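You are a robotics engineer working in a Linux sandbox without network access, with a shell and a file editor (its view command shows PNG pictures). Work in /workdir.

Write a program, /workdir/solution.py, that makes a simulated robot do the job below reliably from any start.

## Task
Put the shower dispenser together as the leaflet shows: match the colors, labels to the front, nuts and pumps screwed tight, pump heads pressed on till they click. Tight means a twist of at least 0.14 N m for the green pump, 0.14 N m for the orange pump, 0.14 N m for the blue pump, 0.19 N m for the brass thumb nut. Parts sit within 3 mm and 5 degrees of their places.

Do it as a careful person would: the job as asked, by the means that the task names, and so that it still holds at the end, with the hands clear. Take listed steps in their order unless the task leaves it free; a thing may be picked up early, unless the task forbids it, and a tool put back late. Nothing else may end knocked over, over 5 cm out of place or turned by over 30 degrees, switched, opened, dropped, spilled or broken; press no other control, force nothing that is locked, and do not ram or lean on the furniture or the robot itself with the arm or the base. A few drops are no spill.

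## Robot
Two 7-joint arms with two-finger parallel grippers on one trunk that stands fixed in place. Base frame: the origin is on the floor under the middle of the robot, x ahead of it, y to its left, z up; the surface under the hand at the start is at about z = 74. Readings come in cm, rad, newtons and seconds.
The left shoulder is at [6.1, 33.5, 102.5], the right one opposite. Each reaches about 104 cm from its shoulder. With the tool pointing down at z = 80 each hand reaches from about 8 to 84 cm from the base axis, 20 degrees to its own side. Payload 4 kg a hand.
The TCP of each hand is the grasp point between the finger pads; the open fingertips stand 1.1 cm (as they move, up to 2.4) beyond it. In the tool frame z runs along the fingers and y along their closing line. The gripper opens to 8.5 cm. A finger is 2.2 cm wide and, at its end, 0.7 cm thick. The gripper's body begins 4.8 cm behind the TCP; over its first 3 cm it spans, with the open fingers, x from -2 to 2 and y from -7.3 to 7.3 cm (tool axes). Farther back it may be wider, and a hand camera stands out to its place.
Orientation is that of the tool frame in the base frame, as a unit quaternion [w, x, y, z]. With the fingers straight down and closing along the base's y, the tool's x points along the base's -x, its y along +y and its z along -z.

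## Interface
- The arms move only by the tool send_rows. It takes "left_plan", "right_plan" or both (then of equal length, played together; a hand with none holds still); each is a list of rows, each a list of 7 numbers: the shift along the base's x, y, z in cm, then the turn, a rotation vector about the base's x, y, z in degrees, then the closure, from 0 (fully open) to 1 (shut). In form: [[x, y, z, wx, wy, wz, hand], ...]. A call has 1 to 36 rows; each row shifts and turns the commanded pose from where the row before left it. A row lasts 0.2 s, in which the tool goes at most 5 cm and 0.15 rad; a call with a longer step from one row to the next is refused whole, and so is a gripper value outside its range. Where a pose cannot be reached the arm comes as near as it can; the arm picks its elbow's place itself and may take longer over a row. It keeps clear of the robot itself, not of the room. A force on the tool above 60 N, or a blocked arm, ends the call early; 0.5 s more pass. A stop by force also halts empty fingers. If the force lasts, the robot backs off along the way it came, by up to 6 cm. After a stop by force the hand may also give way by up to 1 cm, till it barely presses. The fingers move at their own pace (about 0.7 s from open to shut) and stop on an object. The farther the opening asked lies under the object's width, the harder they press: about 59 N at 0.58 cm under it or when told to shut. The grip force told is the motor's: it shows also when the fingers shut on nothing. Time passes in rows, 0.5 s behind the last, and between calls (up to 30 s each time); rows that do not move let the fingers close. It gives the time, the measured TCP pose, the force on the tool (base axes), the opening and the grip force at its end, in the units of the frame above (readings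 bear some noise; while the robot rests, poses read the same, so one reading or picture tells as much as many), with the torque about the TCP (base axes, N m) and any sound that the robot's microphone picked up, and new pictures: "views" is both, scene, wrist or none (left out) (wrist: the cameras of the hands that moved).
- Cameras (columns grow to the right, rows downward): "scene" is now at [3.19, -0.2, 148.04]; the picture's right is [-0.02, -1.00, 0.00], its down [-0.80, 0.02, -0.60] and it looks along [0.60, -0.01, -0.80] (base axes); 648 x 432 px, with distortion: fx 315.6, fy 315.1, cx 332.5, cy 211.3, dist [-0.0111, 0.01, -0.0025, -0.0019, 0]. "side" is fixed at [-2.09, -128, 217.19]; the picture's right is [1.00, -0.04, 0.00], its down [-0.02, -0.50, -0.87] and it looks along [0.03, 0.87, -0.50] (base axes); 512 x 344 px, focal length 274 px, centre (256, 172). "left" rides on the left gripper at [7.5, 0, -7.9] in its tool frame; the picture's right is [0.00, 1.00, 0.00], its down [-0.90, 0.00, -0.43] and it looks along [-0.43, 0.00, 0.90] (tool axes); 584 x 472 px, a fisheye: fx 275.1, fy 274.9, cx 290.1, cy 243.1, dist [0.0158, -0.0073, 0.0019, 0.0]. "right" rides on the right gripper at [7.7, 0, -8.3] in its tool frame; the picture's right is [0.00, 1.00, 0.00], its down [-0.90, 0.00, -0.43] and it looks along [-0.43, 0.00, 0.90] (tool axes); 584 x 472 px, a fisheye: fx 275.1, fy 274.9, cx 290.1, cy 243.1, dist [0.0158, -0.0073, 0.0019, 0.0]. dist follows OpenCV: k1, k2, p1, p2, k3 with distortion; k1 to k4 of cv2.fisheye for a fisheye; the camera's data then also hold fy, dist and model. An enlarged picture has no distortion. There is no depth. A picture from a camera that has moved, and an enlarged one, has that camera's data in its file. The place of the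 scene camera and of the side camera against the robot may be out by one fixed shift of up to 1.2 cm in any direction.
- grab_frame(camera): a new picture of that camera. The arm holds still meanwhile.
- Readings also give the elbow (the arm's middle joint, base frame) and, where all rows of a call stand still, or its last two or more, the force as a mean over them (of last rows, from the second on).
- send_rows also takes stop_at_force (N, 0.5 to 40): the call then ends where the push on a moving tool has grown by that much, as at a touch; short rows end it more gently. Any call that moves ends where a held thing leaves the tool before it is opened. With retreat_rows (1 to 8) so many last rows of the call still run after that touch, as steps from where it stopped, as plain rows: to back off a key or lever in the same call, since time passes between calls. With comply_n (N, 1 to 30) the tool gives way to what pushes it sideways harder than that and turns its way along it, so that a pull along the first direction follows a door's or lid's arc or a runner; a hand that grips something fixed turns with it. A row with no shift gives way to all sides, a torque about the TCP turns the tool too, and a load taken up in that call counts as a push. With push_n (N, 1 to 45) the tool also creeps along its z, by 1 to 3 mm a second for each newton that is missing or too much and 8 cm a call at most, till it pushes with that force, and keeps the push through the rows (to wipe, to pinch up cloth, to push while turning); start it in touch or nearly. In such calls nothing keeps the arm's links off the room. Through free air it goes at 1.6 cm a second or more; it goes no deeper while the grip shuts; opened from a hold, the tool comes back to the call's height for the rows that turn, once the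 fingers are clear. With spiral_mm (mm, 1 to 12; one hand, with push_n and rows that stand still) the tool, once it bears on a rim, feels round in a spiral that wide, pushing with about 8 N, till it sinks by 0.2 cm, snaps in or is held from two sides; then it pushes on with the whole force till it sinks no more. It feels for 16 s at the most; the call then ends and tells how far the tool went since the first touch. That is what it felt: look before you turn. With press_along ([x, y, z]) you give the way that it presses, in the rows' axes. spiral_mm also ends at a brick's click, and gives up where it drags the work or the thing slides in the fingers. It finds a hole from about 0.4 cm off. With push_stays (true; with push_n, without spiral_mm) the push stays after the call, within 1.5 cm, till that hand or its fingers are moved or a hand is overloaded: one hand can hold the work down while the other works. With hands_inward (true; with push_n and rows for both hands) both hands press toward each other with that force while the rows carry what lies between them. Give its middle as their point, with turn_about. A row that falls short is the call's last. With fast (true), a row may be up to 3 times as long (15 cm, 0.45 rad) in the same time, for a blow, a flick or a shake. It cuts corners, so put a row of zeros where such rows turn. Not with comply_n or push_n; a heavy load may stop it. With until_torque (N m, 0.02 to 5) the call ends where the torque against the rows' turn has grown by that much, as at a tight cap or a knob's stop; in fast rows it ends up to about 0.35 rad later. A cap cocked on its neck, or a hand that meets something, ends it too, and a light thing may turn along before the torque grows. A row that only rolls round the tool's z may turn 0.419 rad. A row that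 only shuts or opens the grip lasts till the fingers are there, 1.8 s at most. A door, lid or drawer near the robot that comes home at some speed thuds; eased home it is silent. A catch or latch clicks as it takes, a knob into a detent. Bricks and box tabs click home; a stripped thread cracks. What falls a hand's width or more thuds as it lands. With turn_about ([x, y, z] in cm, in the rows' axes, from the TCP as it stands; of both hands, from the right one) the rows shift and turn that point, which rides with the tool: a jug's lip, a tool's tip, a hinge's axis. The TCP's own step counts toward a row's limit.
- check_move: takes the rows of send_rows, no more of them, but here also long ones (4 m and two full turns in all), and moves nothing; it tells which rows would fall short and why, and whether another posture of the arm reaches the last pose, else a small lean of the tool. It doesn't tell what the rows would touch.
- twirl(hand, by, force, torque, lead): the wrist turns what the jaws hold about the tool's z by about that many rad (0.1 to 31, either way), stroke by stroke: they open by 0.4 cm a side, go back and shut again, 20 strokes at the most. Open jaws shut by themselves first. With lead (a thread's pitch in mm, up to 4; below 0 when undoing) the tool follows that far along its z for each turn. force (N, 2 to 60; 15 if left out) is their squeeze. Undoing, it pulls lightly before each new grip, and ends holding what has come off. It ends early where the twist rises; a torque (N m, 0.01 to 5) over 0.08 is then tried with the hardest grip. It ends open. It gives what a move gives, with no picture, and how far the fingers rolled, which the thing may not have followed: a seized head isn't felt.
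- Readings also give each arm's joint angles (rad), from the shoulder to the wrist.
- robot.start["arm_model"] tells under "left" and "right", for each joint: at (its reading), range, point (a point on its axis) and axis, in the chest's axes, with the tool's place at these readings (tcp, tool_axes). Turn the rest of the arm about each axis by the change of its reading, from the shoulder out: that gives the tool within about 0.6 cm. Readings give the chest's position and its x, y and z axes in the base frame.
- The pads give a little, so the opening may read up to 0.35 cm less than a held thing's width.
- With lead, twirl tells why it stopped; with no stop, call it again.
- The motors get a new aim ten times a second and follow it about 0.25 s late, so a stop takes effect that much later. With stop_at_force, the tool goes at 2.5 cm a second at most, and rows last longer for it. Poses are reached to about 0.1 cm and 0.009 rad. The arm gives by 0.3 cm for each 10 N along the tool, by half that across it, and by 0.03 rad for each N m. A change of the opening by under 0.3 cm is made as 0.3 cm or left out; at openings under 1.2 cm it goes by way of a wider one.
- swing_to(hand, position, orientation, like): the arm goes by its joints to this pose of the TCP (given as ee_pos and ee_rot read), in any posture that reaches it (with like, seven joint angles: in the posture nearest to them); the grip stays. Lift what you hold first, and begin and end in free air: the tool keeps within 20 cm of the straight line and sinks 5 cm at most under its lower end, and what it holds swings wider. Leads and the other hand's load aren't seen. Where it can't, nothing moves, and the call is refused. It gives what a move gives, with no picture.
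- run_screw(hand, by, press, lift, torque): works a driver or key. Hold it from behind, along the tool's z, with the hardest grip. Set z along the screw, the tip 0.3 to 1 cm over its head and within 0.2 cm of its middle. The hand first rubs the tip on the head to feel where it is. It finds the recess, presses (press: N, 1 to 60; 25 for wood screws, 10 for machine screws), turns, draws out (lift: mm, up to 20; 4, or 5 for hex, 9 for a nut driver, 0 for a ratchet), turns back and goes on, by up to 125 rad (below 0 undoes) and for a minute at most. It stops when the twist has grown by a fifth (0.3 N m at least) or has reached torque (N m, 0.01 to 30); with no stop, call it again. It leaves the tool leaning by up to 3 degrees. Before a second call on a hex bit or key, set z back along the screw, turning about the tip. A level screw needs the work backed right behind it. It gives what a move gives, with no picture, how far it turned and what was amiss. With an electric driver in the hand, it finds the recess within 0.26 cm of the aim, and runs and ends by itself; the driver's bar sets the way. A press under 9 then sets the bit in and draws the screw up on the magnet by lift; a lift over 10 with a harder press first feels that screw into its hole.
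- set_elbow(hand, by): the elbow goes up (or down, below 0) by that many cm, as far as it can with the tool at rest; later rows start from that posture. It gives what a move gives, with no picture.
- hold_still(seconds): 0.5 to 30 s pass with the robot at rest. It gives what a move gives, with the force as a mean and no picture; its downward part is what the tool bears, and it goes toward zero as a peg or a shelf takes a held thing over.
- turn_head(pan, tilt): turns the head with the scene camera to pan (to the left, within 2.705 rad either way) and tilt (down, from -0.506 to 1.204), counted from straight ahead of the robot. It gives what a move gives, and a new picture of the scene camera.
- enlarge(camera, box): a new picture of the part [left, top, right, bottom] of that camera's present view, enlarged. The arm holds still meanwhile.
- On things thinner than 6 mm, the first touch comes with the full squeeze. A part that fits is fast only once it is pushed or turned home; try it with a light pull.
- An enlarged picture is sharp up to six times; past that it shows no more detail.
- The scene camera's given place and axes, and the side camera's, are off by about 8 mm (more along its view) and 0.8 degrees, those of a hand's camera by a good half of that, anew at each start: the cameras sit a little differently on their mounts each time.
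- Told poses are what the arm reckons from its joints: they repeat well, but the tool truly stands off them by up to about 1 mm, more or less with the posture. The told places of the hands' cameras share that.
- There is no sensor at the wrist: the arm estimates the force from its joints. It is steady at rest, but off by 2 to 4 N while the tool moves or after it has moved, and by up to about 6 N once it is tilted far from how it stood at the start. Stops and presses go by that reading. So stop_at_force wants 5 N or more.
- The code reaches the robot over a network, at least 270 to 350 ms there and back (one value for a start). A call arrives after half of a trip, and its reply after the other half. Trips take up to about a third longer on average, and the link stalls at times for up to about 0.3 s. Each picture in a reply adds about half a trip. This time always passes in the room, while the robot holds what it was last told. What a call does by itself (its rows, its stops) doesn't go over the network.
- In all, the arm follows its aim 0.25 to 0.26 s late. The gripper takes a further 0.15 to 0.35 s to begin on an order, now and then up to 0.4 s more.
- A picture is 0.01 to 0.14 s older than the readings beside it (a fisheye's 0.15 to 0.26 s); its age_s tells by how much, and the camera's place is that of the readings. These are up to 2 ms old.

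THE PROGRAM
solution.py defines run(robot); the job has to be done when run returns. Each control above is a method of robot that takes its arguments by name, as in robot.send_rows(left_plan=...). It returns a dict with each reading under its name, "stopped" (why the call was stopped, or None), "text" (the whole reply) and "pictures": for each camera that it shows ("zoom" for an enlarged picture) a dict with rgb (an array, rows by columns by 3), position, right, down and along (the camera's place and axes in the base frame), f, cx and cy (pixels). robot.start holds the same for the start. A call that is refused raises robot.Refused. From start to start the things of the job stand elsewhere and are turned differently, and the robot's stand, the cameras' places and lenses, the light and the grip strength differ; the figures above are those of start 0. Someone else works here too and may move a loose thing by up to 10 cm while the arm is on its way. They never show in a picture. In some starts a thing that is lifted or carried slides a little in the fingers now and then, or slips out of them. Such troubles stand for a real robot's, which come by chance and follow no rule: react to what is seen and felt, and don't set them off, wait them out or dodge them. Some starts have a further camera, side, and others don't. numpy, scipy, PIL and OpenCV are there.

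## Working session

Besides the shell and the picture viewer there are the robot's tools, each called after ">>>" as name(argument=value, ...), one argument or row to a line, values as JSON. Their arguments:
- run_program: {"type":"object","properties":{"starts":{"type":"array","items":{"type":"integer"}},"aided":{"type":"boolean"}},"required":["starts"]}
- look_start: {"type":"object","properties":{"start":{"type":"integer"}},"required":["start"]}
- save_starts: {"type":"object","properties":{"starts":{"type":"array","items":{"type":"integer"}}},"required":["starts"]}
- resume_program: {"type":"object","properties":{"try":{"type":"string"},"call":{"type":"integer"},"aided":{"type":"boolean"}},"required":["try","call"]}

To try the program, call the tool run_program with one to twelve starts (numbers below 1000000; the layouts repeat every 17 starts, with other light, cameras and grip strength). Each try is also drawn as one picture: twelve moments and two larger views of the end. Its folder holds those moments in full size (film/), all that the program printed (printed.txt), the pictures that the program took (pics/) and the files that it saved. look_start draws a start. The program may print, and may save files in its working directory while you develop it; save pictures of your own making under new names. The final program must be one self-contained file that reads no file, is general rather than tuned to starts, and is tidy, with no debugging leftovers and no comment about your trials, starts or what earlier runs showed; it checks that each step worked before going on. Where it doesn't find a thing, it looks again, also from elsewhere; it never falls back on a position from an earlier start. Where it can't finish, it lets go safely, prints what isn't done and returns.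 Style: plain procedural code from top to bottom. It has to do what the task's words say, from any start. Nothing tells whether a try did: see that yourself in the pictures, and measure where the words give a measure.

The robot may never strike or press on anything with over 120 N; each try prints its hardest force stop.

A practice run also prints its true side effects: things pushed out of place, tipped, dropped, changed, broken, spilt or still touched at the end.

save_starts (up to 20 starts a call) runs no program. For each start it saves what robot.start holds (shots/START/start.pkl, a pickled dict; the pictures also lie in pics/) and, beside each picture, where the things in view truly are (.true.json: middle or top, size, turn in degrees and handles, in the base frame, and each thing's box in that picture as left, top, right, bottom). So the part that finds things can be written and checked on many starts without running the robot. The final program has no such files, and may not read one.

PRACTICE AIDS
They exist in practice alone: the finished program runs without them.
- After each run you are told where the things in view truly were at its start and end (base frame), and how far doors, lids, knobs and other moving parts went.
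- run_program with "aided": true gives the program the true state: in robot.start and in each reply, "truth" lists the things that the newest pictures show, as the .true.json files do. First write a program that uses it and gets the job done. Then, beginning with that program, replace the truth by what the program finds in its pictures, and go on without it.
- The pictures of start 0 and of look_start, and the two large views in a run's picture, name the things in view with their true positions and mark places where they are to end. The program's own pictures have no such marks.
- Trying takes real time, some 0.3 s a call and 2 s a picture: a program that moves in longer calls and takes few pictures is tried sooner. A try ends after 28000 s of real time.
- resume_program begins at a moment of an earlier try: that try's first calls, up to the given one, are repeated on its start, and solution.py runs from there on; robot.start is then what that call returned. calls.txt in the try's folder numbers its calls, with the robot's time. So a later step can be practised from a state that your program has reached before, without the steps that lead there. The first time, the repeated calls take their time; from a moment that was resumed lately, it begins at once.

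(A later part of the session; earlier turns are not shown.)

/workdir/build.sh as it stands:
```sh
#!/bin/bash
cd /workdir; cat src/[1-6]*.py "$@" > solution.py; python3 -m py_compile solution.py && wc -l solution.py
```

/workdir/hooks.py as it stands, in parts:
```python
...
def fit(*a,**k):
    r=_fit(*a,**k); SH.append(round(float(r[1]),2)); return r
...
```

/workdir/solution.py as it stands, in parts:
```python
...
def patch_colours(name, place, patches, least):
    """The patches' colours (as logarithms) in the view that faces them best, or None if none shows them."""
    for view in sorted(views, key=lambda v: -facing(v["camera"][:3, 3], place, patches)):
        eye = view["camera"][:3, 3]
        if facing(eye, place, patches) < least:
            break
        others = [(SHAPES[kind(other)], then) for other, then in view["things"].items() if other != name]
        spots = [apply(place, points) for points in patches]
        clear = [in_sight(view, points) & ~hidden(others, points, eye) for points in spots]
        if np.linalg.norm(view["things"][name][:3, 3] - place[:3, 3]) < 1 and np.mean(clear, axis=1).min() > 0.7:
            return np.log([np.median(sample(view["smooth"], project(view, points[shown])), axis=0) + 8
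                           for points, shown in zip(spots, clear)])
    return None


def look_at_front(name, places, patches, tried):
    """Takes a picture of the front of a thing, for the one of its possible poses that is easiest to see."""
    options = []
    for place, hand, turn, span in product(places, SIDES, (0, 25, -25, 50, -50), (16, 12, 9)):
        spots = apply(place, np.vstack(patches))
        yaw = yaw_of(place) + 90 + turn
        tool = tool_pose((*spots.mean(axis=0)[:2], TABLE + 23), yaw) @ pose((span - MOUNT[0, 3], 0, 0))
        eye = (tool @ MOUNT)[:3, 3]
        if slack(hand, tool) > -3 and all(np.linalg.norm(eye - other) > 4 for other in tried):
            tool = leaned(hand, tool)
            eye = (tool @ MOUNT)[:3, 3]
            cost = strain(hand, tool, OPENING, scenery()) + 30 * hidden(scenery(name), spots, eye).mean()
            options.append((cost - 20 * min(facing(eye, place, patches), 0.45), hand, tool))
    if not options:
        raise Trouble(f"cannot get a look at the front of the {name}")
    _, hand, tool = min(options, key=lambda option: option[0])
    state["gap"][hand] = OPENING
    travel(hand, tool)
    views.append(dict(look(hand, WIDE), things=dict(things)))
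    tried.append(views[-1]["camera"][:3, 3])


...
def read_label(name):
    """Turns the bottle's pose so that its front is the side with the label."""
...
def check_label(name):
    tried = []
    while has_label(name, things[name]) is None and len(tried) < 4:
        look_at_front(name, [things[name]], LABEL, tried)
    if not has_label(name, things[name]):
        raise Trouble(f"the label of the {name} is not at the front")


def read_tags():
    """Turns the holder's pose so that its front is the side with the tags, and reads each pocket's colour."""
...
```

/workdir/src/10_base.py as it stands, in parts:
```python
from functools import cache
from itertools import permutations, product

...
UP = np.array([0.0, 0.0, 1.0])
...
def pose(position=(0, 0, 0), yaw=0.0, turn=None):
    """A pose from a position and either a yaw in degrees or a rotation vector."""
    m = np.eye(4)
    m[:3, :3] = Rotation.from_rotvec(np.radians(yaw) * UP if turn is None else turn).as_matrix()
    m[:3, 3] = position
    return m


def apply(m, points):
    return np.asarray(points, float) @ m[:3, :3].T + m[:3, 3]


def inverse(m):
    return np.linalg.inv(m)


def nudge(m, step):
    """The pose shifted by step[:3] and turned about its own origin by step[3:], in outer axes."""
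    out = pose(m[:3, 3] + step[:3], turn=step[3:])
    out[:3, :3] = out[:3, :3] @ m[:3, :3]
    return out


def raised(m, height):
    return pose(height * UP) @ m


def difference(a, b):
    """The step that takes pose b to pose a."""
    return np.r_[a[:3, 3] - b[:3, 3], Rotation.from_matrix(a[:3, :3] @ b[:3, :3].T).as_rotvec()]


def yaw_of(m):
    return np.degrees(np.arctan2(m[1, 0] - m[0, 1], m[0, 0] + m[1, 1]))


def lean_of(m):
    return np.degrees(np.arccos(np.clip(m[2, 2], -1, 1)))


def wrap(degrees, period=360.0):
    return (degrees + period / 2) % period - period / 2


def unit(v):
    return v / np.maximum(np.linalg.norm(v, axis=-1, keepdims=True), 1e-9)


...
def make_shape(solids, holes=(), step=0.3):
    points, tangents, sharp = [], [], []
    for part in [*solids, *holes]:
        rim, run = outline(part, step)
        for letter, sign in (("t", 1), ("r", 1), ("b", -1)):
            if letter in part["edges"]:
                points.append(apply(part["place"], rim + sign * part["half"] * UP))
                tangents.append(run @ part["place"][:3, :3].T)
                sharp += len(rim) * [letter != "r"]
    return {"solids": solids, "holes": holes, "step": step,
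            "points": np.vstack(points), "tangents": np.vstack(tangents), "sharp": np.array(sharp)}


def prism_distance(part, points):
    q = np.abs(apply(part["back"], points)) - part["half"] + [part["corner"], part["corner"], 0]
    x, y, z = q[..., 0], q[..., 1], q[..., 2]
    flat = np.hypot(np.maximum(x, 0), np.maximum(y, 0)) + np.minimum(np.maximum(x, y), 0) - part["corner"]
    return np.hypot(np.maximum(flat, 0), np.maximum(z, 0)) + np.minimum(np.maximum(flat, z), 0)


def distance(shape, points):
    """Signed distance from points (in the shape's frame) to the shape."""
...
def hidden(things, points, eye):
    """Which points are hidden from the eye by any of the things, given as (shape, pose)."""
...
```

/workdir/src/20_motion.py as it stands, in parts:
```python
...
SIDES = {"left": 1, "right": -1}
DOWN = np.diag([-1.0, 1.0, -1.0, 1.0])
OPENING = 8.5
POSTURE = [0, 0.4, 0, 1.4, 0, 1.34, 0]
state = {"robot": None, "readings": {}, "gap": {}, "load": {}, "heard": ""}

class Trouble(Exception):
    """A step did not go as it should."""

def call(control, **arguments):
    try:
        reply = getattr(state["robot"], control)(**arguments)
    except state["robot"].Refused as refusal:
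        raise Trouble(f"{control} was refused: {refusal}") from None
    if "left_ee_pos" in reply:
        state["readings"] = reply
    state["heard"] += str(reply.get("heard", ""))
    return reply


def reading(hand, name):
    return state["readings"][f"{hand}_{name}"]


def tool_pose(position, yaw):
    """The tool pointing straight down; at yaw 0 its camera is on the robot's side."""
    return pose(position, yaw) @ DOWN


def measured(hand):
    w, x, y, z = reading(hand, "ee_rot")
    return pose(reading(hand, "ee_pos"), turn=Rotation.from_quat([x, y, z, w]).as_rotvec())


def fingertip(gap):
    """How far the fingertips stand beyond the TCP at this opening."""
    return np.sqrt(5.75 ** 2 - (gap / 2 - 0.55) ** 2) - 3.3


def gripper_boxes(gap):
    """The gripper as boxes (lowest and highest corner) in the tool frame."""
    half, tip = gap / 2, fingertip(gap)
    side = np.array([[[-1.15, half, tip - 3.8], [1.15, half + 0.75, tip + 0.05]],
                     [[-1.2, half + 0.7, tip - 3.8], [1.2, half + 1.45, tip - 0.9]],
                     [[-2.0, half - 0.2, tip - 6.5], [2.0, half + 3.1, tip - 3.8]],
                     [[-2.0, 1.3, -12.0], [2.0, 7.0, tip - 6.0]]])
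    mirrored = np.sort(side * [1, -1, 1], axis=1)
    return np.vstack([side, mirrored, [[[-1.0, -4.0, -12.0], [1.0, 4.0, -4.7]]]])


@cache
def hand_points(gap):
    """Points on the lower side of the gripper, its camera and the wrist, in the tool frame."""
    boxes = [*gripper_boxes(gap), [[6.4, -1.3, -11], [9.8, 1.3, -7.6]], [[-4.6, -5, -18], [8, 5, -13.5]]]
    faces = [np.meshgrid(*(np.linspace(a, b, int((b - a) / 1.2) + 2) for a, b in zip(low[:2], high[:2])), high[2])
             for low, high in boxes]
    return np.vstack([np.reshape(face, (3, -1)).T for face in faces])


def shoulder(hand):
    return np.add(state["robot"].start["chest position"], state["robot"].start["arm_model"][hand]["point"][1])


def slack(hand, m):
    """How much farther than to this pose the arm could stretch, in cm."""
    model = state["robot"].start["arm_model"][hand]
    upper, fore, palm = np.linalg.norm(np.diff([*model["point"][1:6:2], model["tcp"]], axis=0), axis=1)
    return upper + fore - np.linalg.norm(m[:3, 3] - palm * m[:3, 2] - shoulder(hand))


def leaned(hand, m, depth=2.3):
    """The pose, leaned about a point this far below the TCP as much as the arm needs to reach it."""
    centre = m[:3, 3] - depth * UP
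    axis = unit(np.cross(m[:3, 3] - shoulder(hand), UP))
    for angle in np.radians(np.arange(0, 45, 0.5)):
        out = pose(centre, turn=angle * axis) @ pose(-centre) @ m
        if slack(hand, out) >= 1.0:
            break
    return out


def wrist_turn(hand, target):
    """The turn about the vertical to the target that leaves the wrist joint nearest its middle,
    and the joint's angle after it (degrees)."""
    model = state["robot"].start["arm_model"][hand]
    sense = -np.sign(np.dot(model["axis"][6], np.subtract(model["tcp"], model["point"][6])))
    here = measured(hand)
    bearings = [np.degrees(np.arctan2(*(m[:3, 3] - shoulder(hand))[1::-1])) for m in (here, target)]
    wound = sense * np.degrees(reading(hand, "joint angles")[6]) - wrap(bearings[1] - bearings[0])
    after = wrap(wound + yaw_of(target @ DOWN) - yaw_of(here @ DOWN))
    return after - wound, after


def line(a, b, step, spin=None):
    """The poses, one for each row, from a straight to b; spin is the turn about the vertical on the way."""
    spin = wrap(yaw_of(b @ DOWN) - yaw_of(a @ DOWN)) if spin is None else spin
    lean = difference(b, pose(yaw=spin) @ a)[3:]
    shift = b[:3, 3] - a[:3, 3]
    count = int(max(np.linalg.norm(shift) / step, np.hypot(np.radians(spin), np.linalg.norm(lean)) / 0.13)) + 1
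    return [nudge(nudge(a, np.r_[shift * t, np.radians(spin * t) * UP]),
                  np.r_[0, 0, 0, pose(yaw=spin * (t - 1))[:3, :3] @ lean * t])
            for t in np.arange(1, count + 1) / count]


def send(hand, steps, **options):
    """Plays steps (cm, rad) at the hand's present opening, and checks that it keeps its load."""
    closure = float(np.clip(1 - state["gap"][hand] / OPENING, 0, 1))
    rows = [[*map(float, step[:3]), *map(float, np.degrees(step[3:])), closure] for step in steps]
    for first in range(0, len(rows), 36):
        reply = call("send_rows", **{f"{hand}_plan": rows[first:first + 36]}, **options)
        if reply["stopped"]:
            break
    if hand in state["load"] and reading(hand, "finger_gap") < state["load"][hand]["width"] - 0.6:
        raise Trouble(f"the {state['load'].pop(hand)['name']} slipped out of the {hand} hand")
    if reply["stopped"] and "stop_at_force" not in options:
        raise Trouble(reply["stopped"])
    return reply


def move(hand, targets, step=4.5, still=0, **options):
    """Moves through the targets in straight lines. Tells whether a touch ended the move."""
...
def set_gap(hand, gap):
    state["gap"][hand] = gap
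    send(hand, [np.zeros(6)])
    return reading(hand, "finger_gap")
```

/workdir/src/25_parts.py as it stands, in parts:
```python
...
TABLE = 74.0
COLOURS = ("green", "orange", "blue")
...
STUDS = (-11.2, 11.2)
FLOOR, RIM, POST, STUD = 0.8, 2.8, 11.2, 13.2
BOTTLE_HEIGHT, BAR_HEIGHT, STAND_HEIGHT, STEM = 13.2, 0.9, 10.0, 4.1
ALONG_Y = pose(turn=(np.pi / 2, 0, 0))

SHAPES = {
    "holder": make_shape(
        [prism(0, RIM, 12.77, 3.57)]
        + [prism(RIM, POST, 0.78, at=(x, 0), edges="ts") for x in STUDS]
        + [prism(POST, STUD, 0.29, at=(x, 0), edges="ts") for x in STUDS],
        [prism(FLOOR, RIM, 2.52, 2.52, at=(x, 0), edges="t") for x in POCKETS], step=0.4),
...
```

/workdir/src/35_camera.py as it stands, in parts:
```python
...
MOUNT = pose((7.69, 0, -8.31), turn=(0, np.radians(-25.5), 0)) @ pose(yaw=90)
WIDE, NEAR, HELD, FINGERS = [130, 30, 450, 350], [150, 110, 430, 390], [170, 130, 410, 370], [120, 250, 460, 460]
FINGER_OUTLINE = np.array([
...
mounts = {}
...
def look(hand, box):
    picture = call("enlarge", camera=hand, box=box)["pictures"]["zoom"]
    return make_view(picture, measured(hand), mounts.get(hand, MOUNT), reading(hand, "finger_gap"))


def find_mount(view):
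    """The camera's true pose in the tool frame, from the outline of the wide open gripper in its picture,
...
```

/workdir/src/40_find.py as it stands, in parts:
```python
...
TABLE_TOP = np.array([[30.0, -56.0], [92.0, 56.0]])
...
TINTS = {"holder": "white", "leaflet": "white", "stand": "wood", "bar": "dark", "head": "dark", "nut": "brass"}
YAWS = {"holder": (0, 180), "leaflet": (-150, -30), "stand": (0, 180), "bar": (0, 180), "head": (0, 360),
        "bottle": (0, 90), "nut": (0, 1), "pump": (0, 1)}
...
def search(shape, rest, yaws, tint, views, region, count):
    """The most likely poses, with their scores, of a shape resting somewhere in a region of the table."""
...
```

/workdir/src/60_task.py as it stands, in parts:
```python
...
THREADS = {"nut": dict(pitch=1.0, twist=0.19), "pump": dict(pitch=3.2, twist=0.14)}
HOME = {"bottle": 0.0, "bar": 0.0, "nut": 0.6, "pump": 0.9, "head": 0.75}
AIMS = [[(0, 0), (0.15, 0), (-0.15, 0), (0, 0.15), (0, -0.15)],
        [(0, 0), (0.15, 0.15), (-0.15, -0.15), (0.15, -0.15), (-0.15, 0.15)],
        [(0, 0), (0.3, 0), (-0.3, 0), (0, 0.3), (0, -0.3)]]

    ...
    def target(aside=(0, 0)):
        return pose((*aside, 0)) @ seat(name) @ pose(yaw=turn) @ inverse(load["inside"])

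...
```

```bash
cd /workdir; rm -rf src_old; cp -r src src_old; python3 - <<'E'
import re
def sub(f,a,b):
    s=open(f).read(); assert s.count(a)==1,(f,a,s.count(a)); open(f,'w').write(s.replace(a,b))
def between(f,a,b,new):
    s=open(f).read(); i=s.index(a); j=s.index(b,i) if b else len(s); open(f,'w').write(s[:i]+new+s[j:])
f='src/10_base.py'
sub(f,'''def wrap(degrees''','''def bearing_of(v):
    return np.degrees(np.arctan2(v[1], v[0]))


def wrap(degrees''')
sub(f,'''    return {"solids": solids, "holes": holes, "step": step,
''','''    corners = np.vstack([apply(part["place"], part["half"] * list(product((-1, 1), repeat=3))) for part in solids])
    return {"solids": solids, "holes": holes, "step": step, "low": corners.min(axis=0), "high": corners.max(axis=0),
''')
f='src/20_motion.py'
between(f,'@cache\ndef hand_points','def leaned','''@cache
def hand_points(gap):
    """Points on the surface of the gripper, its camera and the wrist, in the tool frame."""
    beyond = [[[6.4, -1.3, -11], [9.8, 1.3, -7.6]], [[-4.6, -5, -18], [8, 5, -13.5]], [[-5, -5, -36], [5, 5, -18]]]
    points = []
    for low, high in [*gripper_boxes(gap), *np.array(beyond)]:
        counts = ((high - low) / (1.2 if high[2] > -6 else 2.2)).astype(int) + 2
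        grid = np.array(list(product(*map(np.linspace, low, high, counts))))
        points.append(grid[np.any((grid == low) | (grid == high), axis=1)])
    return np.vstack(points)


def shoulder(hand):
    return np.add(state["robot"].start["chest position"], state["robot"].start["arm_model"][hand]["point"][1])


@cache
def limbs(hand):
    """The lengths from shoulder to elbow, to wrist, to TCP."""
    model = state["robot"].start["arm_model"][hand]
    return np.linalg.norm(np.diff([*model["point"][1:6:2], model["tcp"]], axis=0), axis=1)


def to_wrist(hand, m):
    """The way from the shoulder to the wrist for this tool pose."""
    return m[:3, 3] - limbs(hand)[2] * m[:3, 2] - shoulder(hand)


def slack(hand, m):
    """How much farther than to this pose the arm could stretch, in cm."""
    return limbs(hand)[:2].sum() - np.linalg.norm(to_wrist(hand, m))


def wrist_bend(hand, m):
    """With the elbow up, how far the wrist is bent in all, and how far toward the arm's underside (degrees)."""
    (upper, fore, _), way = limbs(hand), to_wrist(hand, m)
    span, side = np.linalg.norm(way), unit(np.cross(UP, way))
    angle = np.arccos(np.clip((fore ** 2 + span ** 2 - upper ** 2) / (2 * fore * span), -1, 1))
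    forearm = Rotation.from_rotvec(angle * side).apply(way / span)
    along, under = np.clip([forearm @ m[:3, 2], np.cross(side, forearm) @ m[:3, 2]], -1, 1)
    return np.degrees([np.arccos(along), np.arcsin(under)])


''')
between(f,'    bearings = [np.degrees','    after = wrap','''    swing = wrap(bearing_of(to_wrist(hand, target)) - bearing_of(to_wrist(hand, here)))
    wound = sense * np.degrees(reading(hand, "joint angles")[6]) - swing
''')
between(f,'def line(a, b','def send(','''def line(a, b, step, spin=None):
    """The poses, one for each row, from a straight to b; spin is the turn about the vertical on the way."""
    yaws = [yaw_of(m @ DOWN) for m in (a, b)]
    spin = wrap(yaws[1] - yaws[0]) if spin is None else spin
    first, last = (difference(m, tool_pose((0, 0, 0), yaw)) for m, yaw in zip((a, b), yaws))
    way = last - first
    count = int(max(np.linalg.norm(way[:3]) / step, np.hypot(np.radians(spin), np.linalg.norm(way[3:])) / 0.12)) + 1
    return [nudge(tool_pose((0, 0, 0), yaws[0] + spin * t), first + way * t) for t in np.arange(1, count + 1) / count]


''')
sub(f,'''def gripper_boxes(gap):''','''def opening(width):
    """How far the fingers open to go round a thing of this width."""
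    return 1.2 * width + 0.85


def gripper_boxes(gap):''')
E
cat > src/50_world.py <<'E'


# ---------------------------------------------------------------- what stands where, and ways past it

things = {}
built = []
views = []
pockets = {}


def kind(name):
    return name.split()[-1]


def scenery(*left_out):
    return [(SHAPES[kind(name)], place) for name, place in things.items() if name not in left_out]


def extent(name, place):
    """The lowest and highest corner of the box round a thing in this pose."""
    points = apply(place, SHAPES[kind(name)]["points"])
    return np.array([points.min(axis=0), points.max(axis=0)])


def base(name):
    """The thing that a part goes onto."""
    return {"pump": name.replace("pump", "bottle"), "head": name.replace("head", "pump")}.get(kind(name), "holder")


def seat(name):
    """Where a part first comes to rest; screwing or pressing takes it lower by its HOME."""
    which = name.split()[0]
    if kind(name) == "bottle":
        return things["holder"] @ pose((pockets[which], 0, FLOOR))
    if kind(name) == "bar":
        return things["holder"] @ pose((0, 0, POST))
    if kind(name) == "nut":
        return things["holder"] @ pose((STUDS[which == "second"], 0, POST + BAR_HEIGHT + HOME["nut"]))
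    height = BOTTLE_HEIGHT - 0.7 if kind(name) == "pump" else STEM - 0.35
    return pose(apply(things[base(name)], height * UP), yaw_of(things["holder"]))


def clearances(tools, gap, others):
    """How near the hand comes to each of the other things in these tool poses, up to 3 cm."""
    points, out = np.vstack([apply(tool, hand_points(gap)) for tool in tools]), []
    for shape, place in others:
        local = apply(inverse(place), points)
        near = local[np.all((local > shape["low"] - 3) & (local < shape["high"] + 3), axis=1)]
        out.append(distance(shape, near).min() if len(near) else 3.0)
    return np.array(out)


def hang(hand, tool):
    """How far the fingers or their load reach below the TCP in this tool pose."""
    load = state["load"].get(hand)
    return max(tool[2, 3] - extent(load["name"], tool @ load["inside"])[0, 2], 2.4) if load else 2.4


def column(hand, m, start, end):
    """Tool poses straight above m from one height to another, each leaned as the arm needs."""
    heights = np.linspace(start, end, int(abs(end - start) / 4) + 2)
    return [leaned(hand, raised(m, height), hang(hand, m)) for height in heights]


def travel(hand, target, height=0.0):
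    """Goes up, across above everything, and feels its way down to this height above the target."""
    for other in SIDES:
        if other != hand:
            park(other)
    fly(hand, target, height)


def fly(hand, target, height=0.0):
    here, load = measured(hand), state["load"].get(hand, {}).get("name")
    tops = [extent(name, place)[1, 2] for name, place in things.items() if name not in ("leaflet", load)]
    floor = max(tops, default=TABLE + 28) + 2.0 + max(hang(hand, here), hang(hand, target))
    for level in floor + np.arange(0, 15, 3):
        rise = column(hand, here, 0, max(level - here[2, 3], 0))
        drop = column(hand, target, max(level - target[2, 3], height), height)
        across = line(rise[-1], drop[0], 4.4, wrist_turn(hand, drop[0])[0])
        if np.all(clearances(across, OPENING, scenery(load)) > 1.5):
            break
    move(hand, rise[1:] + across, still=2)
    check_arrival(hand, drop[0])
    if level - target[2, 3] > height and move(hand, drop, still=1, stop_at_force=10):
        raise Trouble(f"the {hand} hand met something on its way down")
    check_arrival(hand, drop[-1])


def check_arrival(hand, target):
    miss = difference(target, measured(hand))
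    if np.linalg.norm(miss[:3]) > 2.0 or np.linalg.norm(miss[3:]) > 0.2:
        raise Trouble(f"the {hand} hand cannot get to its place")


def park(hand):
    """Takes the hand out of the way, into an easy posture with every joint far from its ends."""
    spot, here = tool_pose((52, 36 * SIDES[hand], TABLE + 34), 180), measured(hand)
    if np.linalg.norm(difference(spot, here)) > 0.5:
        move(hand, column(hand, here, 0, max(spot[2, 3] - here[2, 3], 0)))
        try:
            call("swing_to", hand=hand, position=spot[:3, 3].tolist(), orientation=[0, 1, 0, 0], like=POSTURE)
        except Trouble:
            fly(hand, spot)


def strain(hand, tool, gap, others):
    """How awkward a tool pose is: too far, too near the other arm or other things, or hard on the wrist."""
    crowding = np.interp(clearances([tool], gap, others), (-3, 0, 0.4, 2), (100, 20, 3, 0)).sum()
    across = -min(SIDES[hand] * tool[1, 3], SIDES[hand] * (shoulder(hand) + to_wrist(hand, tool))[1])
    bend, under = wrist_bend(hand, tool)
    wound = (wrist_turn(hand, tool)[1] / 130) ** 4 * (1 + (lean_of(tool @ DOWN) / 25) ** 2)
    return (20 * max(1.2 - slack(hand, tool), 0) + max(across - 15, 0) + crowding
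            + 2 * max(bend - 102, 0) + 0.6 * max(10 - under, 0) + wound)


# ---------------------------------------------------------------- the survey

STATIONS = ((59, 24, 25), (62, 12, 170), (60, 34, -100))
TUMBLES = {"bottle": [(0, 90)], "pump": [(0, 90)], "nut": [(0, 90), (0, 180)], "head": [(13, 85), (-13, -85), (0, 180)]}
LEDGES = {"stand": 0.9, "holder": RIM, "bar": BAR_HEIGHT}
rounds = count()


def stations(hand, turn):
    side, shift = SIDES[hand], (0, -1, 1)[turn % 3]
    return [tool_pose((x - 6 * abs(shift), side * (y + 7 * shift), TABLE + 34), side * (yaw + 25 * shift))
            for x, y, yaw in STATIONS]


def calibrate(hand):
    """Finds how the hand's camera sits, against whichever background shows the fingers best."""
    found = []
    state["gap"][hand] = OPENING
    for station in stations(hand, 0) + stations(hand, 1):
        travel(hand, station)
        found.append(find_mount(look(hand, FINGERS)))
        if found[-1][1] > 0.85 - 0.07 * len(found):
            break
    mounts[hand] = max(found, key=lambda mount: mount[1])[0]


def add_view(hand, tool, box):
    state["gap"][hand] = OPENING
    travel(hand, tool)
    views.append(dict(look(hand, box), things=dict(things)))


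def sliding(shift, turn=6.0):
    """The spread of a fit for a thing that can only have slid on its support."""
    return shift, shift, 0.03, 0.05, 0.05, turn


def fallen(place):
    return lean_of(place) > 30


def resting(name, turn):
    """A thing turned as in the given pose, and laid on the table with its middle over the origin."""
    low, high = extent(name, turn)
    return pose((*-(low + high)[:2] / 2, TABLE - low[2])) @ turn


def taken(name, place):
    """Whether a thing in this pose would lie inside another one."""
    middle = apply(place @ SHAPES[kind(name)]["solids"][0]["place"], np.zeros((1, 3)))
    return any(prism_distance(part, apply(inverse(other), middle)) < 0.3
               for shape, other in scenery(name) for part in shape["solids"])


def sites(name):
    """The poses in which a thing may rest, each with the region in which to look for it:
    first those on the table or in the stand, then those on top of other things."""
    rests = [resting(name, pose(turn=(0, np.radians(tip), 0)) @ pose(yaw=roll)) for roll, tip in TUMBLES.get(kind(name), ())]
    if kind(name) == "pump":
        likely = [(pose((TABLE + STAND_HEIGHT) * UP), extent("stand", things["stand"])[:, :2] if "stand" in things else TABLE_TOP)]
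    else:
        rests, likely = [pose(TABLE * UP)] + rests, []
    ledges = [other for other in LEDGES if other in things and name in PARTS]
    return (likely + [(rest, TABLE_TOP) for rest in rests],
            [(raised(rest, things[other][2, 3] + LEDGES[other] - TABLE), extent(other, things[other])[:, :2])
             for other in ledges for rest in rests])


def find(name, shown, around=None):
    """Searches views for a thing in every pose in which it may rest; close views only around one spot."""
    shape, tint = SHAPES[kind(name)], TINTS.get(kind(name), name.split()[0])
    reach = {"leaflet": 2.0, "stand": 1.0}.get(name, 0.5)
    best = 1.3 if around is None else 1.6
    things.pop(name, None)
    for group in sites(name):
        for rest, region in group if best < 1.9 else ():
            if around is not None:
                region = np.clip(region, around - 3, around + 3)
            if np.ptp(region, axis=0).min() < 1:
                continue
            starts = search(shape, rest, (0, 360) if fallen(rest) else YAWS[kind(name)], tint, shown, region, 8)
            for score, start in [s for s in starts if not taken(name, s[1])][:3]:
                if 30 < lean_of(start) < 150 or (around is not None and kind(name) in ("bottle", "bar")):
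                    size = 1.0 if kind(name) in ("nut", "head") else 2.0
                    place, share = fit(shape, start, shown, (0.5, 0.5, 0.15 * size ** 2, 2 * size, 2 * size, 8),
                                       0.4 * size, scenery(name))
                else:
                    place, share = fit(shape, start, shown, sliding(reach), reach, scenery(name))
                merit = score + share - 0.1 * (fallen(place) and around is None)
                if merit > best:
                    best, things[name] = merit, place
    return best


def find_fixtures():
    """Brings the leaflet, the stand and the holder, with all that is built on it, up to date."""
    old = dict(things)
    for name in ("leaflet", "stand", "holder"):
        if name in old:
            things[name], share = fit(SHAPES[name], old[name], views, sliding(0.3), 0.3, scenery(name))
            if share > 0.6:
                continue
        for part in built if name == "holder" else ():
            del things[part]
        find(name, views)
        if name in old:
            things.setdefault(name, old[name])
    if "holder" in old:
        if abs(wrap(yaw_of(things["holder"]) - yaw_of(old["holder"]))) > 90:
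            things["holder"] = things["holder"] @ pose(yaw=180)
        things.update({part: things["holder"] @ inverse(old["holder"]) @ old[part] for part in built})


def survey():
    """Looks over the table with both hands and finds everything; while something is missing,
    it looks again from other places."""
    left = PARTS[len(built):]
    for _ in range(3):
        views.clear()
        turn = next(rounds)
        for hand in SIDES:
            if hand not in mounts:
                calibrate(hand)
            for station in stations(hand, turn):
                add_view(hand, station, WIDE)
        for name in left:
            things.pop(name, None)
        find_fixtures()
        for name in left[1:]:
            find(name, views)
        merit = find(left[0], views)
        if pockets:
            place, share = fit(SHAPES[kind(left[0])], raised(seat(left[0]), -HOME[kind(left[0])] / 2), views,
                               (0.1, 0.1, 0.4, 0.5, 0.5, 10), 0.4, scenery(left[0]))
            if share > max(merit - 1.2, 0.5):
                things[left[0]] = place
        for view in views:
            view["things"] = dict(things)
        missing = [name for name in ["holder"] + left if name not in things]
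        if not missing:
            return
    raise Lost("could not find the " + ", the ".join(missing))


def examine(name):
    """Looks at a part from three sides, to tell just how it rests."""
    middle = extent(name, things[name]).mean(axis=0)
    hand = "left" if middle[1] > 0 else "right"
    for side in (60, 180, 300):
        tools = {turn: leaned(hand, tool_pose(middle + 20 * UP, side + turn) @ pose((5.5, 0, 0)), 20)
                 for turn in (0, 25, -25, 50, -50)}
        turn = min(tools, key=lambda t: strain(hand, tools[t], OPENING, scenery()) + 0.03 * abs(t)
                   + 5 * hidden(scenery(name), middle[None], (tools[t] @ MOUNT)[:3, 3])[0])
        add_view(hand, tools[turn], SPOT)
    find(name, views[-3:], middle[:2])
    if name not in things:
        raise Trouble(f"cannot make out how the {name} rests")
    for view in views[-3:]:
        view["things"] = dict(things)


E
sed -n '/^# -.* labels and tags/,$p' src_old/50_world.py >> src/50_world.py
python3 - <<'E'
def sub(f,a,b):
    s=open(f).read(); assert s.count(a)==1,(f,a,s.count(a)); open(f,'w').write(s.replace(a,b))
def between(f,a,b,new):
    s=open(f).read(); i=s.index(a); j=s.index(b,i) if b else len(s); open(f,'w').write(s[:i]+new+s[j:])
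f='/workdir/src/50_world.py'
sub(f,'''    _, hand, tool = min(options, key=lambda option: option[0])
    state["gap"][hand] = OPENING
    travel(hand, tool)
    views.append(dict(look(hand, WIDE), things=dict(things)))
''','''    add_view(*min(options, key=lambda option: option[0])[1:], WIDE)
''')
sub(f,'''        if np.linalg.norm(view["things"][name][:3, 3] - place[:3, 3]) < 1 and np.mean(clear, axis=1).min() > 0.7:''',
'''        unmoved = name in view["things"] and np.linalg.norm(view["things"][name][:3, 3] - place[:3, 3]) < 1
        if unmoved and np.mean(clear, axis=1).min() > 0.7:''')
sub('/workdir/src/10_base.py','from itertools import permutations, product','from itertools import count, permutations, product')
sub('/workdir/src/20_motion.py','''def call(control''','''class Lost(Trouble):
    """A thing is nowhere to be seen."""


def call(control''')
sub('/workdir/src/35_camera.py','''WIDE, NEAR, HELD, FINGERS = [130, 30, 450, 350], [150, 110, 430, 390], [170, 130, 410, 370], [120, 250, 460, 460]''',
'''WIDE, NEAR, HELD = [130, 30, 450, 350], [150, 110, 430, 390], [170, 130, 410, 370]
SPOT, FINGERS = [200, 153, 380, 333], [120, 250, 460, 460]''')
sub('/workdir/src/25_parts.py','''ALONG_Y =''','''HOME = {"bottle": 0.0, "bar": 0.0, "nut": 0.6, "pump": 0.9, "head": 0.75}
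PARTS = ([f"{colour} bottle" for colour in COLOURS] + ["bar", "first nut", "second nut"]
         + [f"{colour} {part}" for part in ("pump", "head") for colour in COLOURS])
ALONG_Y =''')
E
grep -n "count" src/*.py | cut -c1-150
```

```text
src/10_base.py:2:from itertools import count, permutations, product
src/20_motion.py:72:        counts = ((high - low) / (1.2 if high[2] > -6 else 2.2)).astype(int) + 2
src/20_motion.py:73:        grid = np.array(list(product(*map(np.linspace, low, high, counts))))
src/20_motion.py:138:    count = int(max(np.linalg.norm(way[:3]) / step, np.hypot(np.radians(spin), np.linalg.norm(way[3:])) / 0.12)) + 1
src/20_motion.py:139:    return [nudge(tool_pose((0, 0, 0), yaws[0] + spin * t), first + way * t) for t in np.arange(1, count + 1) / count]
src/40_find.py:46:    total, count = np.zeros((3, *grid.shape[:2]), np.float32), np.full(grid.shape[:2], 0.3, np.float32)
src/40_find.py:55:        count += shown
src/40_find.py:56:    return total / count
src/40_find.py:79:def search(shape, rest, yaws, tint, views, region, count):
src/40_find.py:99:    peaks = peaks[np.argsort(-best[tuple(peaks.T)])[:count]]
src/50_world.py:122:rounds = count()
```

```bash
cd /workdir; python3 - <<'E'
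def sub(f,a,b):
    s=open(f).read(); assert s.count(a)==1,(f,a,s.count(a)); open(f,'w').write(s.replace(a,b))
sub('src/10_base.py','import count, permutations','import permutations')
sub('src/50_world.py','rounds = count()\n','')
sub('src/50_world.py','''        turn = next(rounds)
''','')
sub('src/50_world.py','''stations(hand, turn):
                add_view(hand, station, WIDE)
''','''stations(hand, state["surveys"]):
                add_view(hand, station, WIDE)
        state["surveys"] += 1
''')
sub('src/20_motion.py','"heard": ""}','"heard": "", "surveys": 0}')
E
cat > src/60_task.py <<'E'


# ---------------------------------------------------------------- choosing a grip

ANY_YAW = tuple(range(0, 360, 15))
HANDLING = {
    # width of the grip; height of the fingertips on the part; yaws of the tool against the part;
    # turns that leave the part alike; heights over its seat from which it is aimed and at which it enters;
    # and how far off its seat's height it may touch down
    "bottle": dict(width=4.81, tips=7.0, yaws=(0, 180), alike=(0,), aim=14.7, entry=2.0, off=0.8),
    "bar": dict(width=4.4, tips=0.2, yaws=(0, 180), alike=(0, 180), aim=4.5, entry=2.8, off=0.7),
    "nut": dict(width=2.54, tips=0.3, yaws=ANY_YAW, alike=ANY_YAW, aim=3.2, entry=0.5, off=0.28),
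    "pump": dict(width=3.2, tips=0.35, yaws=ANY_YAW, alike=ANY_YAW, aim=10.0, entry=0.7, off=0.38),
    "head": dict(width=2.36, tips=0.3, yaws=(90, 72, 108, -90, -72, -108), alike=(0,), aim=3.0, entry=0.35, off=0.22),
}
# For a fallen part: the width of the grip, and the point of the part that lies between the pads.
CROSSWISE = {"bottle": (4.81, (0, 0, 7.5)), "nut": (2.54, (0, 0, 1.3)), "pump": (3.2, (0, 0, 1.3)),
             "head": (4.85, (0, -1.3, 1.35))}
first_seen = []
tried_grips = []


def grip(name, yaw, pitch):
    """The tool's pose in an upright part's frame, for a grip that is turned and pitched by so many degrees."""
    how, tilt = HANDLING[kind(name)], np.radians(pitch)
    tips = pose((how["tips"] + 1.1 * abs(np.sin(tilt))) * UP, yaw) @ pose(turn=(0, tilt, 0))
    return tips @ pose(fingertip(how["width"]) * UP) @ DOWN


def fallen_grip(name, heading, pitch):
    """The tool's pose in a fallen part's frame, for a grip that leans toward a heading,
    with its camera on the upper side, or on the lower side if the pitch is negative."""
    width, centre = CROSSWISE[kind(name)]
    corner = apply(things[name], centre)
    corner[2] = max(corner[2] - 1.4, extent(name, things[name])[0, 2] + 0.05)
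    pads = pose(corner, heading + 180 * (pitch < 0)) @ pose(turn=(0, np.radians(pitch), 0))
    return inverse(things[name]) @ pads @ pose((-np.clip(pitch / 23, -1.1, 1.1), 0, fingertip(width))) @ DOWN


def headings(name):
    """The directions toward which a hand may lean to turn a fallen part up by a quarter turn."""
    if lean_of(things[name]) < 135:
        return [bearing_of(things[name][:3, 2])]
    return bearing_of(things[name][:3, 0]) + np.arange(0, 360, 30 if kind(name) == "nut" else 180)


def free_places(name, turn):
    """Poses for a part, turned as given, on the most open spots of the table near it."""
    spots = np.array(list(product(range(44, 63, 6), range(-36, 37, 6), [TABLE + 1])))
    room = np.min([distance(shape, apply(inverse(place), spots)) for shape, place in scenery(name)], axis=0)
    merit = np.minimum(room, 11) - 0.1 * np.linalg.norm(spots - things[name][:3, 3], axis=1)
    return [pose((x, y, 0), yaw) @ resting(name, turn) for x, y, _ in spots[np.argsort(-merit)[:6]] for yaw in ANY_YAW[::2]]


def seats(name):
    return [seat(name) @ pose(yaw=turn) for turn in HANDLING[kind(name)]["alike"]]


def upright_ways(name):
    """Ways to take an upright part to its seat: each has a grip, its width, the poses in which it may end, and a cost."""
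    how, ends = HANDLING[kind(name)], seats(name)
    return [dict(hold=grip(name, yaw, pitch), width=how["width"], ends=ends,
                 cost=0.4 * abs(pitch) + 0.1 * abs(wrap(yaw, 90)) * (kind(name) == "head"))
            for yaw, pitch in product(how["yaws"], (0, 8, -8, 16, -16))]


def turning_ways(name):
    """Ways to turn a fallen part up by a quarter turn. A pump, which cannot stand, goes straight to its seat."""
    ways, angle = [], np.radians(lean_of(things[name]) if lean_of(things[name]) < 135 else 90)
    for heading in headings(name):
        turned = pose(turn=apply(pose(yaw=heading), (0, -angle, 0))) @ things[name]
        ends = seats(name) if kind(name) == "pump" else free_places(name, turned)
        ways += [dict(hold=fallen_grip(name, heading, pitch), width=CROSSWISE[kind(name)][0], ends=ends,
                      cost=0.1 * abs(abs(pitch) - 55))
                 for pitch in (55, 64) + (-28, -36) * (kind(name) != "pump")]
    return ways


def shifting_ways(name):
    """Ways to lay a fallen part, as it lies, where there is room to turn it up."""
    heading, width = headings(name)[0], CROSSWISE[kind(name)][0]
    then, others = fallen_grip(name, heading, 55), scenery(name)
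    ends = sorted(free_places(name, things[name]),
                  key=lambda end: min(strain(hand, end @ then, opening(width), others) for hand in SIDES))
    return [dict(hold=fallen_grip(name, heading + turn, pitch), width=width, ends=ends[:8], cost=0.2 * abs(pitch))
            for turn, pitch in product((0, 180), (0, 15, -15, 30, -30))]


def choose(name, ways):
    """The way, hand and end pose that are least awkward, with their cost."""
    picks, best = [], {"cost": np.inf}
    for hand, way in product(SIDES, ways):
        tool = things[name] @ way["hold"]
        again = sum(other == hand and np.linalg.norm(difference(tool, before) * [1, 1, 1, 6, 6, 6]) < 3
                    for other, before in tried_grips)
        cost = strain(hand, leaned(hand, tool), opening(way["width"]), scenery(name)) + 2 * max(1 - slack(hand, tool), 0)
        picks.append(dict(way, hand=hand, cost=way["cost"] + cost + 5 * again))
    others = scenery(name, base(name)) if base(name) != "holder" else scenery(name)
    for pick in sorted(picks, key=lambda way: way["cost"]):
        for end in pick["ends"] if pick["cost"] < best["cost"] - 0.3 else ():
            cost = pick["cost"] + strain(pick["hand"], end @ pick["hold"], opening(pick["width"]), others)
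            if cost < best["cost"]:
                best = dict(pick, end=end, cost=cost)
    return best


# ---------------------------------------------------------------- taking and placing

AIMS = [[(0, 0), (0.15, 0), (-0.15, 0), (0, 0.15), (0, -0.15)],
        [(0, 0), (0.15, 0.15), (-0.15, -0.15), (0.15, -0.15), (-0.15, 0.15)],
        [(0, 0), (0.3, 0), (-0.3, 0), (0, 0.3), (0, -0.3)]]


def refit(name, view, spread, reach, least):
    """Brings a thing's pose up to date from one close view."""
    place, share = fit(SHAPES[kind(name)], things[name], [view], spread, reach, scenery(name))
    if share < least:
        raise Trouble(f"the {name} is not where it should be")
    things[name] = place


def squared(inside, hold):
    """A part's pose in the tool frame once the pads have centred it and set it flat between them."""
    slip = inside @ hold
    swing = Rotation.from_matrix(slip[:3, :3]).as_rotvec() * [0, 1, 0]
    return pose(slip[:3, 3] * [1, 0, 1], turn=swing) @ inverse(hold)


def take(name, way):
    """Looks at a part from just above, and grips it."""
    hand, hold, width = way["hand"], way["hold"], way["width"]
    hover = extent(name, things[name])[1, 2] - apply(things[name] @ hold, fingertip(width) * UP)[2] + 2.0
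    first_seen[:] = [spot for spot in first_seen if np.linalg.norm(spot - things[name][:3, 3]) > 1]
    tried_grips.append((hand, things[name] @ hold))
    state["gap"][hand] = opening(width)
    travel(hand, things[name] @ hold, hover)
    for _ in range(3):
        before = things[name]
        refit(name, look(hand, NEAR), sliding(0.7), 0.7, 0.55)
        if np.linalg.norm(difference(things[name], before) * [1, 1, 1, 5, 5, 5]) < 0.6:
            break
        move(hand, [leaned(hand, raised(things[name] @ hold, hover))], still=2)
    if move(hand, column(hand, things[name] @ hold, hover, 0), step=1.5, stop_at_force=8):
        raise Trouble(f"the {hand} hand met something beside the {name}")
    if abs(set_gap(hand, 0) - width) > 0.35:
        raise Trouble(f"the {hand} hand did not get the {name}")
    inside = squared(inverse(measured(hand)) @ things[name], hold)
    state["load"][hand] = {"name": name, "width": width, "inside": inside, "from": things[name]}


def release(hand):
    """Opens the fingers and lifts them off the part."""
    load = state["load"].pop(hand)
    things[load["name"]] = measured(hand) @ load["inside"]
    set_gap(hand, opening(load["width"]))
    move(hand, column(hand, measured(hand), 0, 8 if kind(load["name"]) == "bottle" else 5)[1:], step=2.5, still=2)


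def put(hand, place):
    """Sets the load down in this pose, by touch."""
    target = place @ inverse(state["load"][hand]["inside"])
    travel(hand, target, 9)
    if not move(hand, column(hand, target, 9, 1.5), step=1.5, still=1, stop_at_force=7):
        move(hand, column(hand, target, 1.5, -1.2), step=0.3, stop_at_force=6)
    release(hand)


def pick_up(name):
    """Takes a part for its seat, and gives the way chosen; a fallen part is first turned upright."""
    shifted = False
    for _ in range(7):
        if fallen(things[name]) or not any(np.linalg.norm(spot - things[name][:3, 3]) < 0.7 for spot in first_seen):
            examine(name)
        upright = not fallen(things[name])
        if upright and kind(name) == "bottle":
            read_label(name)
        way = choose(name, upright_ways(name) if upright else turning_ways(name))
        shifted = not upright and not shifted and way["cost"] > 12
        if shifted:
            way = choose(name, shifting_ways(name))
        take(name, way)
        if upright or (kind(name) == "pump" and not shifted):
            return way
        put(way["hand"], way["end"])
    raise Trouble(f"the {name} does not stay upright")


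def measure_load(hand, view):
    """Finds how the load sits between the fingers; it may have slid or swung."""
    load, tool = state["load"][hand], measured(hand)
    name, found = load["name"], []
    spread = (0.3, 0.05, 0.3, 0.3, 4.0, 6.0 if kind(name) == "head" else 0.4)
    for slide, swing in product((0, 0.5, 1.0), (0, 8, -8)):
        start = tool @ pose((0, 0, slide), turn=(0, np.radians(swing), 0)) @ load["inside"]
        found.append(fit(SHAPES[kind(name)], start, [view], spread, 0.4, scenery(name), tool))
        if found[-1][1] > 0.75:
            break
    things[name], share = max(found, key=lambda result: result[1])
    if share < 0.45:
        raise Trouble(f"cannot make out the {name} in the {hand} hand")
    load["inside"] = inverse(tool) @ things[name]


def set_down(hand, name, turn):
    """Brings the load over its seat, aims by sight and lowers it till it touches; tries beside it if it stays high."""
    how, load = HANDLING[kind(name)], state["load"][hand]

    def target(aside=(0, 0)):
        return pose((*aside, 0)) @ seat(name) @ turn @ inverse(load["inside"])

    lookout = (-7.5, 0) if name == "bar" else (0, 0)
    travel(hand, target(lookout), how["aim"])
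    state["heard"] = ""
    for aims in AIMS:
        view = look(hand, HELD if kind(name) in ("nut", "head", "pump") and lean_of(target() @ DOWN) < 20 else WIDE)
        measure_load(hand, view)
        refit(base(name), view, sliding(0.3, 1.0), 0.4, 0.4)
        height = how["entry"] + 0.5
        blocked = move(hand, column(hand, target(), how["aim"], height), step=1.5, still=1, stop_at_force=8)
        for aside in aims:
            if not blocked and not move(hand, column(hand, target(aside), height, -1.6), step=0.3, stop_at_force=7):
                raise Trouble(f"the {name} found nothing to rest on")
            height = measured(hand)[2, 3] - target()[2, 3]
            if height < how["off"]:
                return
            move(hand, [raised(measured(hand), 0.6)], still=1)
            height, blocked = height + 0.6, False
        back = leaned(hand, raised(target(lookout), how["aim"]))
        move(hand, column(hand, target(), height, how["aim"]) + [back], still=2)
    raise Trouble(f"the {name} does not go in")


def press_on(hand, name):
    """Presses the held head straight down, harder step by step, and takes the force off again.
    Tells whether it has clicked home."""
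    start, sent = measured(hand), np.zeros(6)
    for goal in (12, 21, 29, 36, 42, 47, 51, 53, 53):
        drift, push = difference(measured(hand), start), reading(hand, "ft_force")[2]
        if "snap" in state["heard"] or push > 50 or drift[2] < -HOME["head"] - 0.5:
            break
        step = -0.7 * drift
        step[2] = -np.clip((goal - push) / 16, 0.1, 0.8)
        send(hand, [step / 2, step / 2, 0 * step])
        sent += step
    send(hand, 3 * [(difference(measured(hand), start) * [0, 0, 1, 0, 0, 0] - sent) / 3])
    if "snap" in state["heard"]:
        return True
    measure_load(hand, look(hand, HELD))
    return height_over_home(name) < 0.25


# ---------------------------------------------------------------- screwing

THREADS = {"nut": dict(pitch=1.0, twist=0.19), "pump": dict(pitch=3.2, twist=0.14)}


def height_over_home(name):
    return things[name][2, 3] - seat(name)[2, 3] + HOME[kind(name)]


def on_seat(name):
    miss = difference(things[name], seat(name))
    return np.linalg.norm(miss[:2]) < 0.4 and miss[2] < 0.6 and lean_of(things[name]) < 10


def look_at_seated(hand, name):
    """Finds a part on its seat, and tells whether it is all the way down."""
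    refit(name, look(hand, WIDE if name == "bar" else NEAR), (0.15, 0.15, 0.5, 0.5, 0.5, 6), 0.4, 0.5)
    if not on_seat(name):
        raise Trouble(f"the {name} sits beside its place")
    return height_over_home(name) < 0.3


def straight_over(name, yaw):
    """The tool straight over a nut or pump, at its gripping height."""
    return pose(things[name][:3, 3] + 0.1 * UP, yaw) @ grip(name, 0, 0)


def holds_twist(hand, name):
    """Grips a nut or pump hard and turns on in small steps till the twist is well above that asked for."""
    degree = np.radians([0, 0, 0, 0, 0, -1])
    send(hand, [4 * degree, 4 * degree, 0 * degree, 0 * degree])
    needed = reading(hand, "torque")[2] + THREADS[kind(name)]["twist"] + 0.15
    set_gap(hand, 0)
    for _ in range(16):
        send(hand, [1.2 * degree, 0 * degree, 0 * degree])
        tight = reading(hand, "torque")[2] > needed
        if tight:
            break
    set_gap(hand, opening(HANDLING[kind(name)]["width"]))
    return tight


def screw_tight(name):
    gap, thread = opening(HANDLING[kind(name)]["width"]), THREADS[kind(name)]
    hover = SHAPES[kind(name)]["high"][2] + 1.5
    others = scenery(name, base(name))
    hand, yaw = min(product(SIDES, ANY_YAW), key=lambda way: strain(way[0], straight_over(name, way[1]), gap, others)
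                    - 0.3 * min(slack(way[0], straight_over(name, way[1])), 4))
    state["gap"][hand], stopped = gap, None
    for _ in range(8):
        travel(hand, straight_over(name, yaw), hover)
        home = look_at_seated(hand, name)
        if move(hand, column(hand, straight_over(name, yaw), hover, 0), step=1.5, stop_at_force=8):
            raise Trouble(f"the {hand} hand met something beside the {name}")
        if stopped and home and holds_twist(hand, name):
            return
        top = measured(hand)[2, 3]
        stopped = call("twirl", hand=hand, by=31, force=15, torque=thread["twist"] + 0.06, lead=thread["pitch"])["stopped"]
        things[name] = raised(things[name], measured(hand)[2, 3] - top)
    raise Trouble(f"the {name} does not get tight")


# ---------------------------------------------------------------- the job

def place_on_seat(name):
    way = pick_up(name)
    hand, turn = way["hand"], inverse(seat(name)) @ way["end"]
    for _ in range(3):
        set_down(hand, name, turn)
        if kind(name) != "head" or press_on(hand, name):
            break
    release(hand)
    if kind(name) not in THREADS and not look_at_seated(hand, name):
        raise Trouble(f"the {name} stands too high")


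def install(name):
    clicked = kind(name) == "head" and height_over_home(name) < 0.3
    if not (on_seat(name) and (kind(name) in THREADS or clicked)):
        place_on_seat(name)
    if kind(name) in THREADS:
        screw_tight(name)
    if kind(name) == "bottle":
        check_label(name)
    if kind(name) in ("bottle", "head") and abs(wrap(yaw_of(things[name]) - yaw_of(things["holder"]))) > 4.5:
        raise Trouble(f"the {name} does not face the front")


def let_go():
    """Puts a load back where it came from, and gets the hands out of the way."""
    for hand in sorted(SIDES, key=lambda h: measured(h)[2, 3]):
        if hand in state["load"]:
            put(hand, state["load"][hand]["from"])
        elif reading(hand, "finger_gap") < 6:
            set_gap(hand, reading(hand, "finger_gap") + 1.4)
        park(hand)


def run(robot):
    state.update(robot=robot, readings=robot.start, gap=dict.fromkeys(SIDES, OPENING))
    fresh, troubles = False, 0
    while len(built) < len(PARTS) and troubles < 6:
        name = PARTS[len(built)]
        try:
            if not fresh:
                let_go()
                survey()
            if not pockets:
                first_seen[:] = [things[part][:3, 3] for part in PARTS]
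                read_tags()
            install(name)
            built.append(name)
            tried_grips.clear()
            fresh, troubles = True, 0
        except Trouble as trouble:
            print(f"Trouble: {trouble}.")
            fresh, troubles = False, troubles + (3 if isinstance(trouble, Lost) else 1)
    for _ in range(3):
        try:
            let_go()
            break
        except Trouble as trouble:
            print(f"Trouble: {trouble}.")
    print("Not done: " + ", ".join(PARTS[len(built):]) if len(built) < len(PARTS) else "The dispenser is together.")
E
./build.sh
```

```text
1401 solution.py
```

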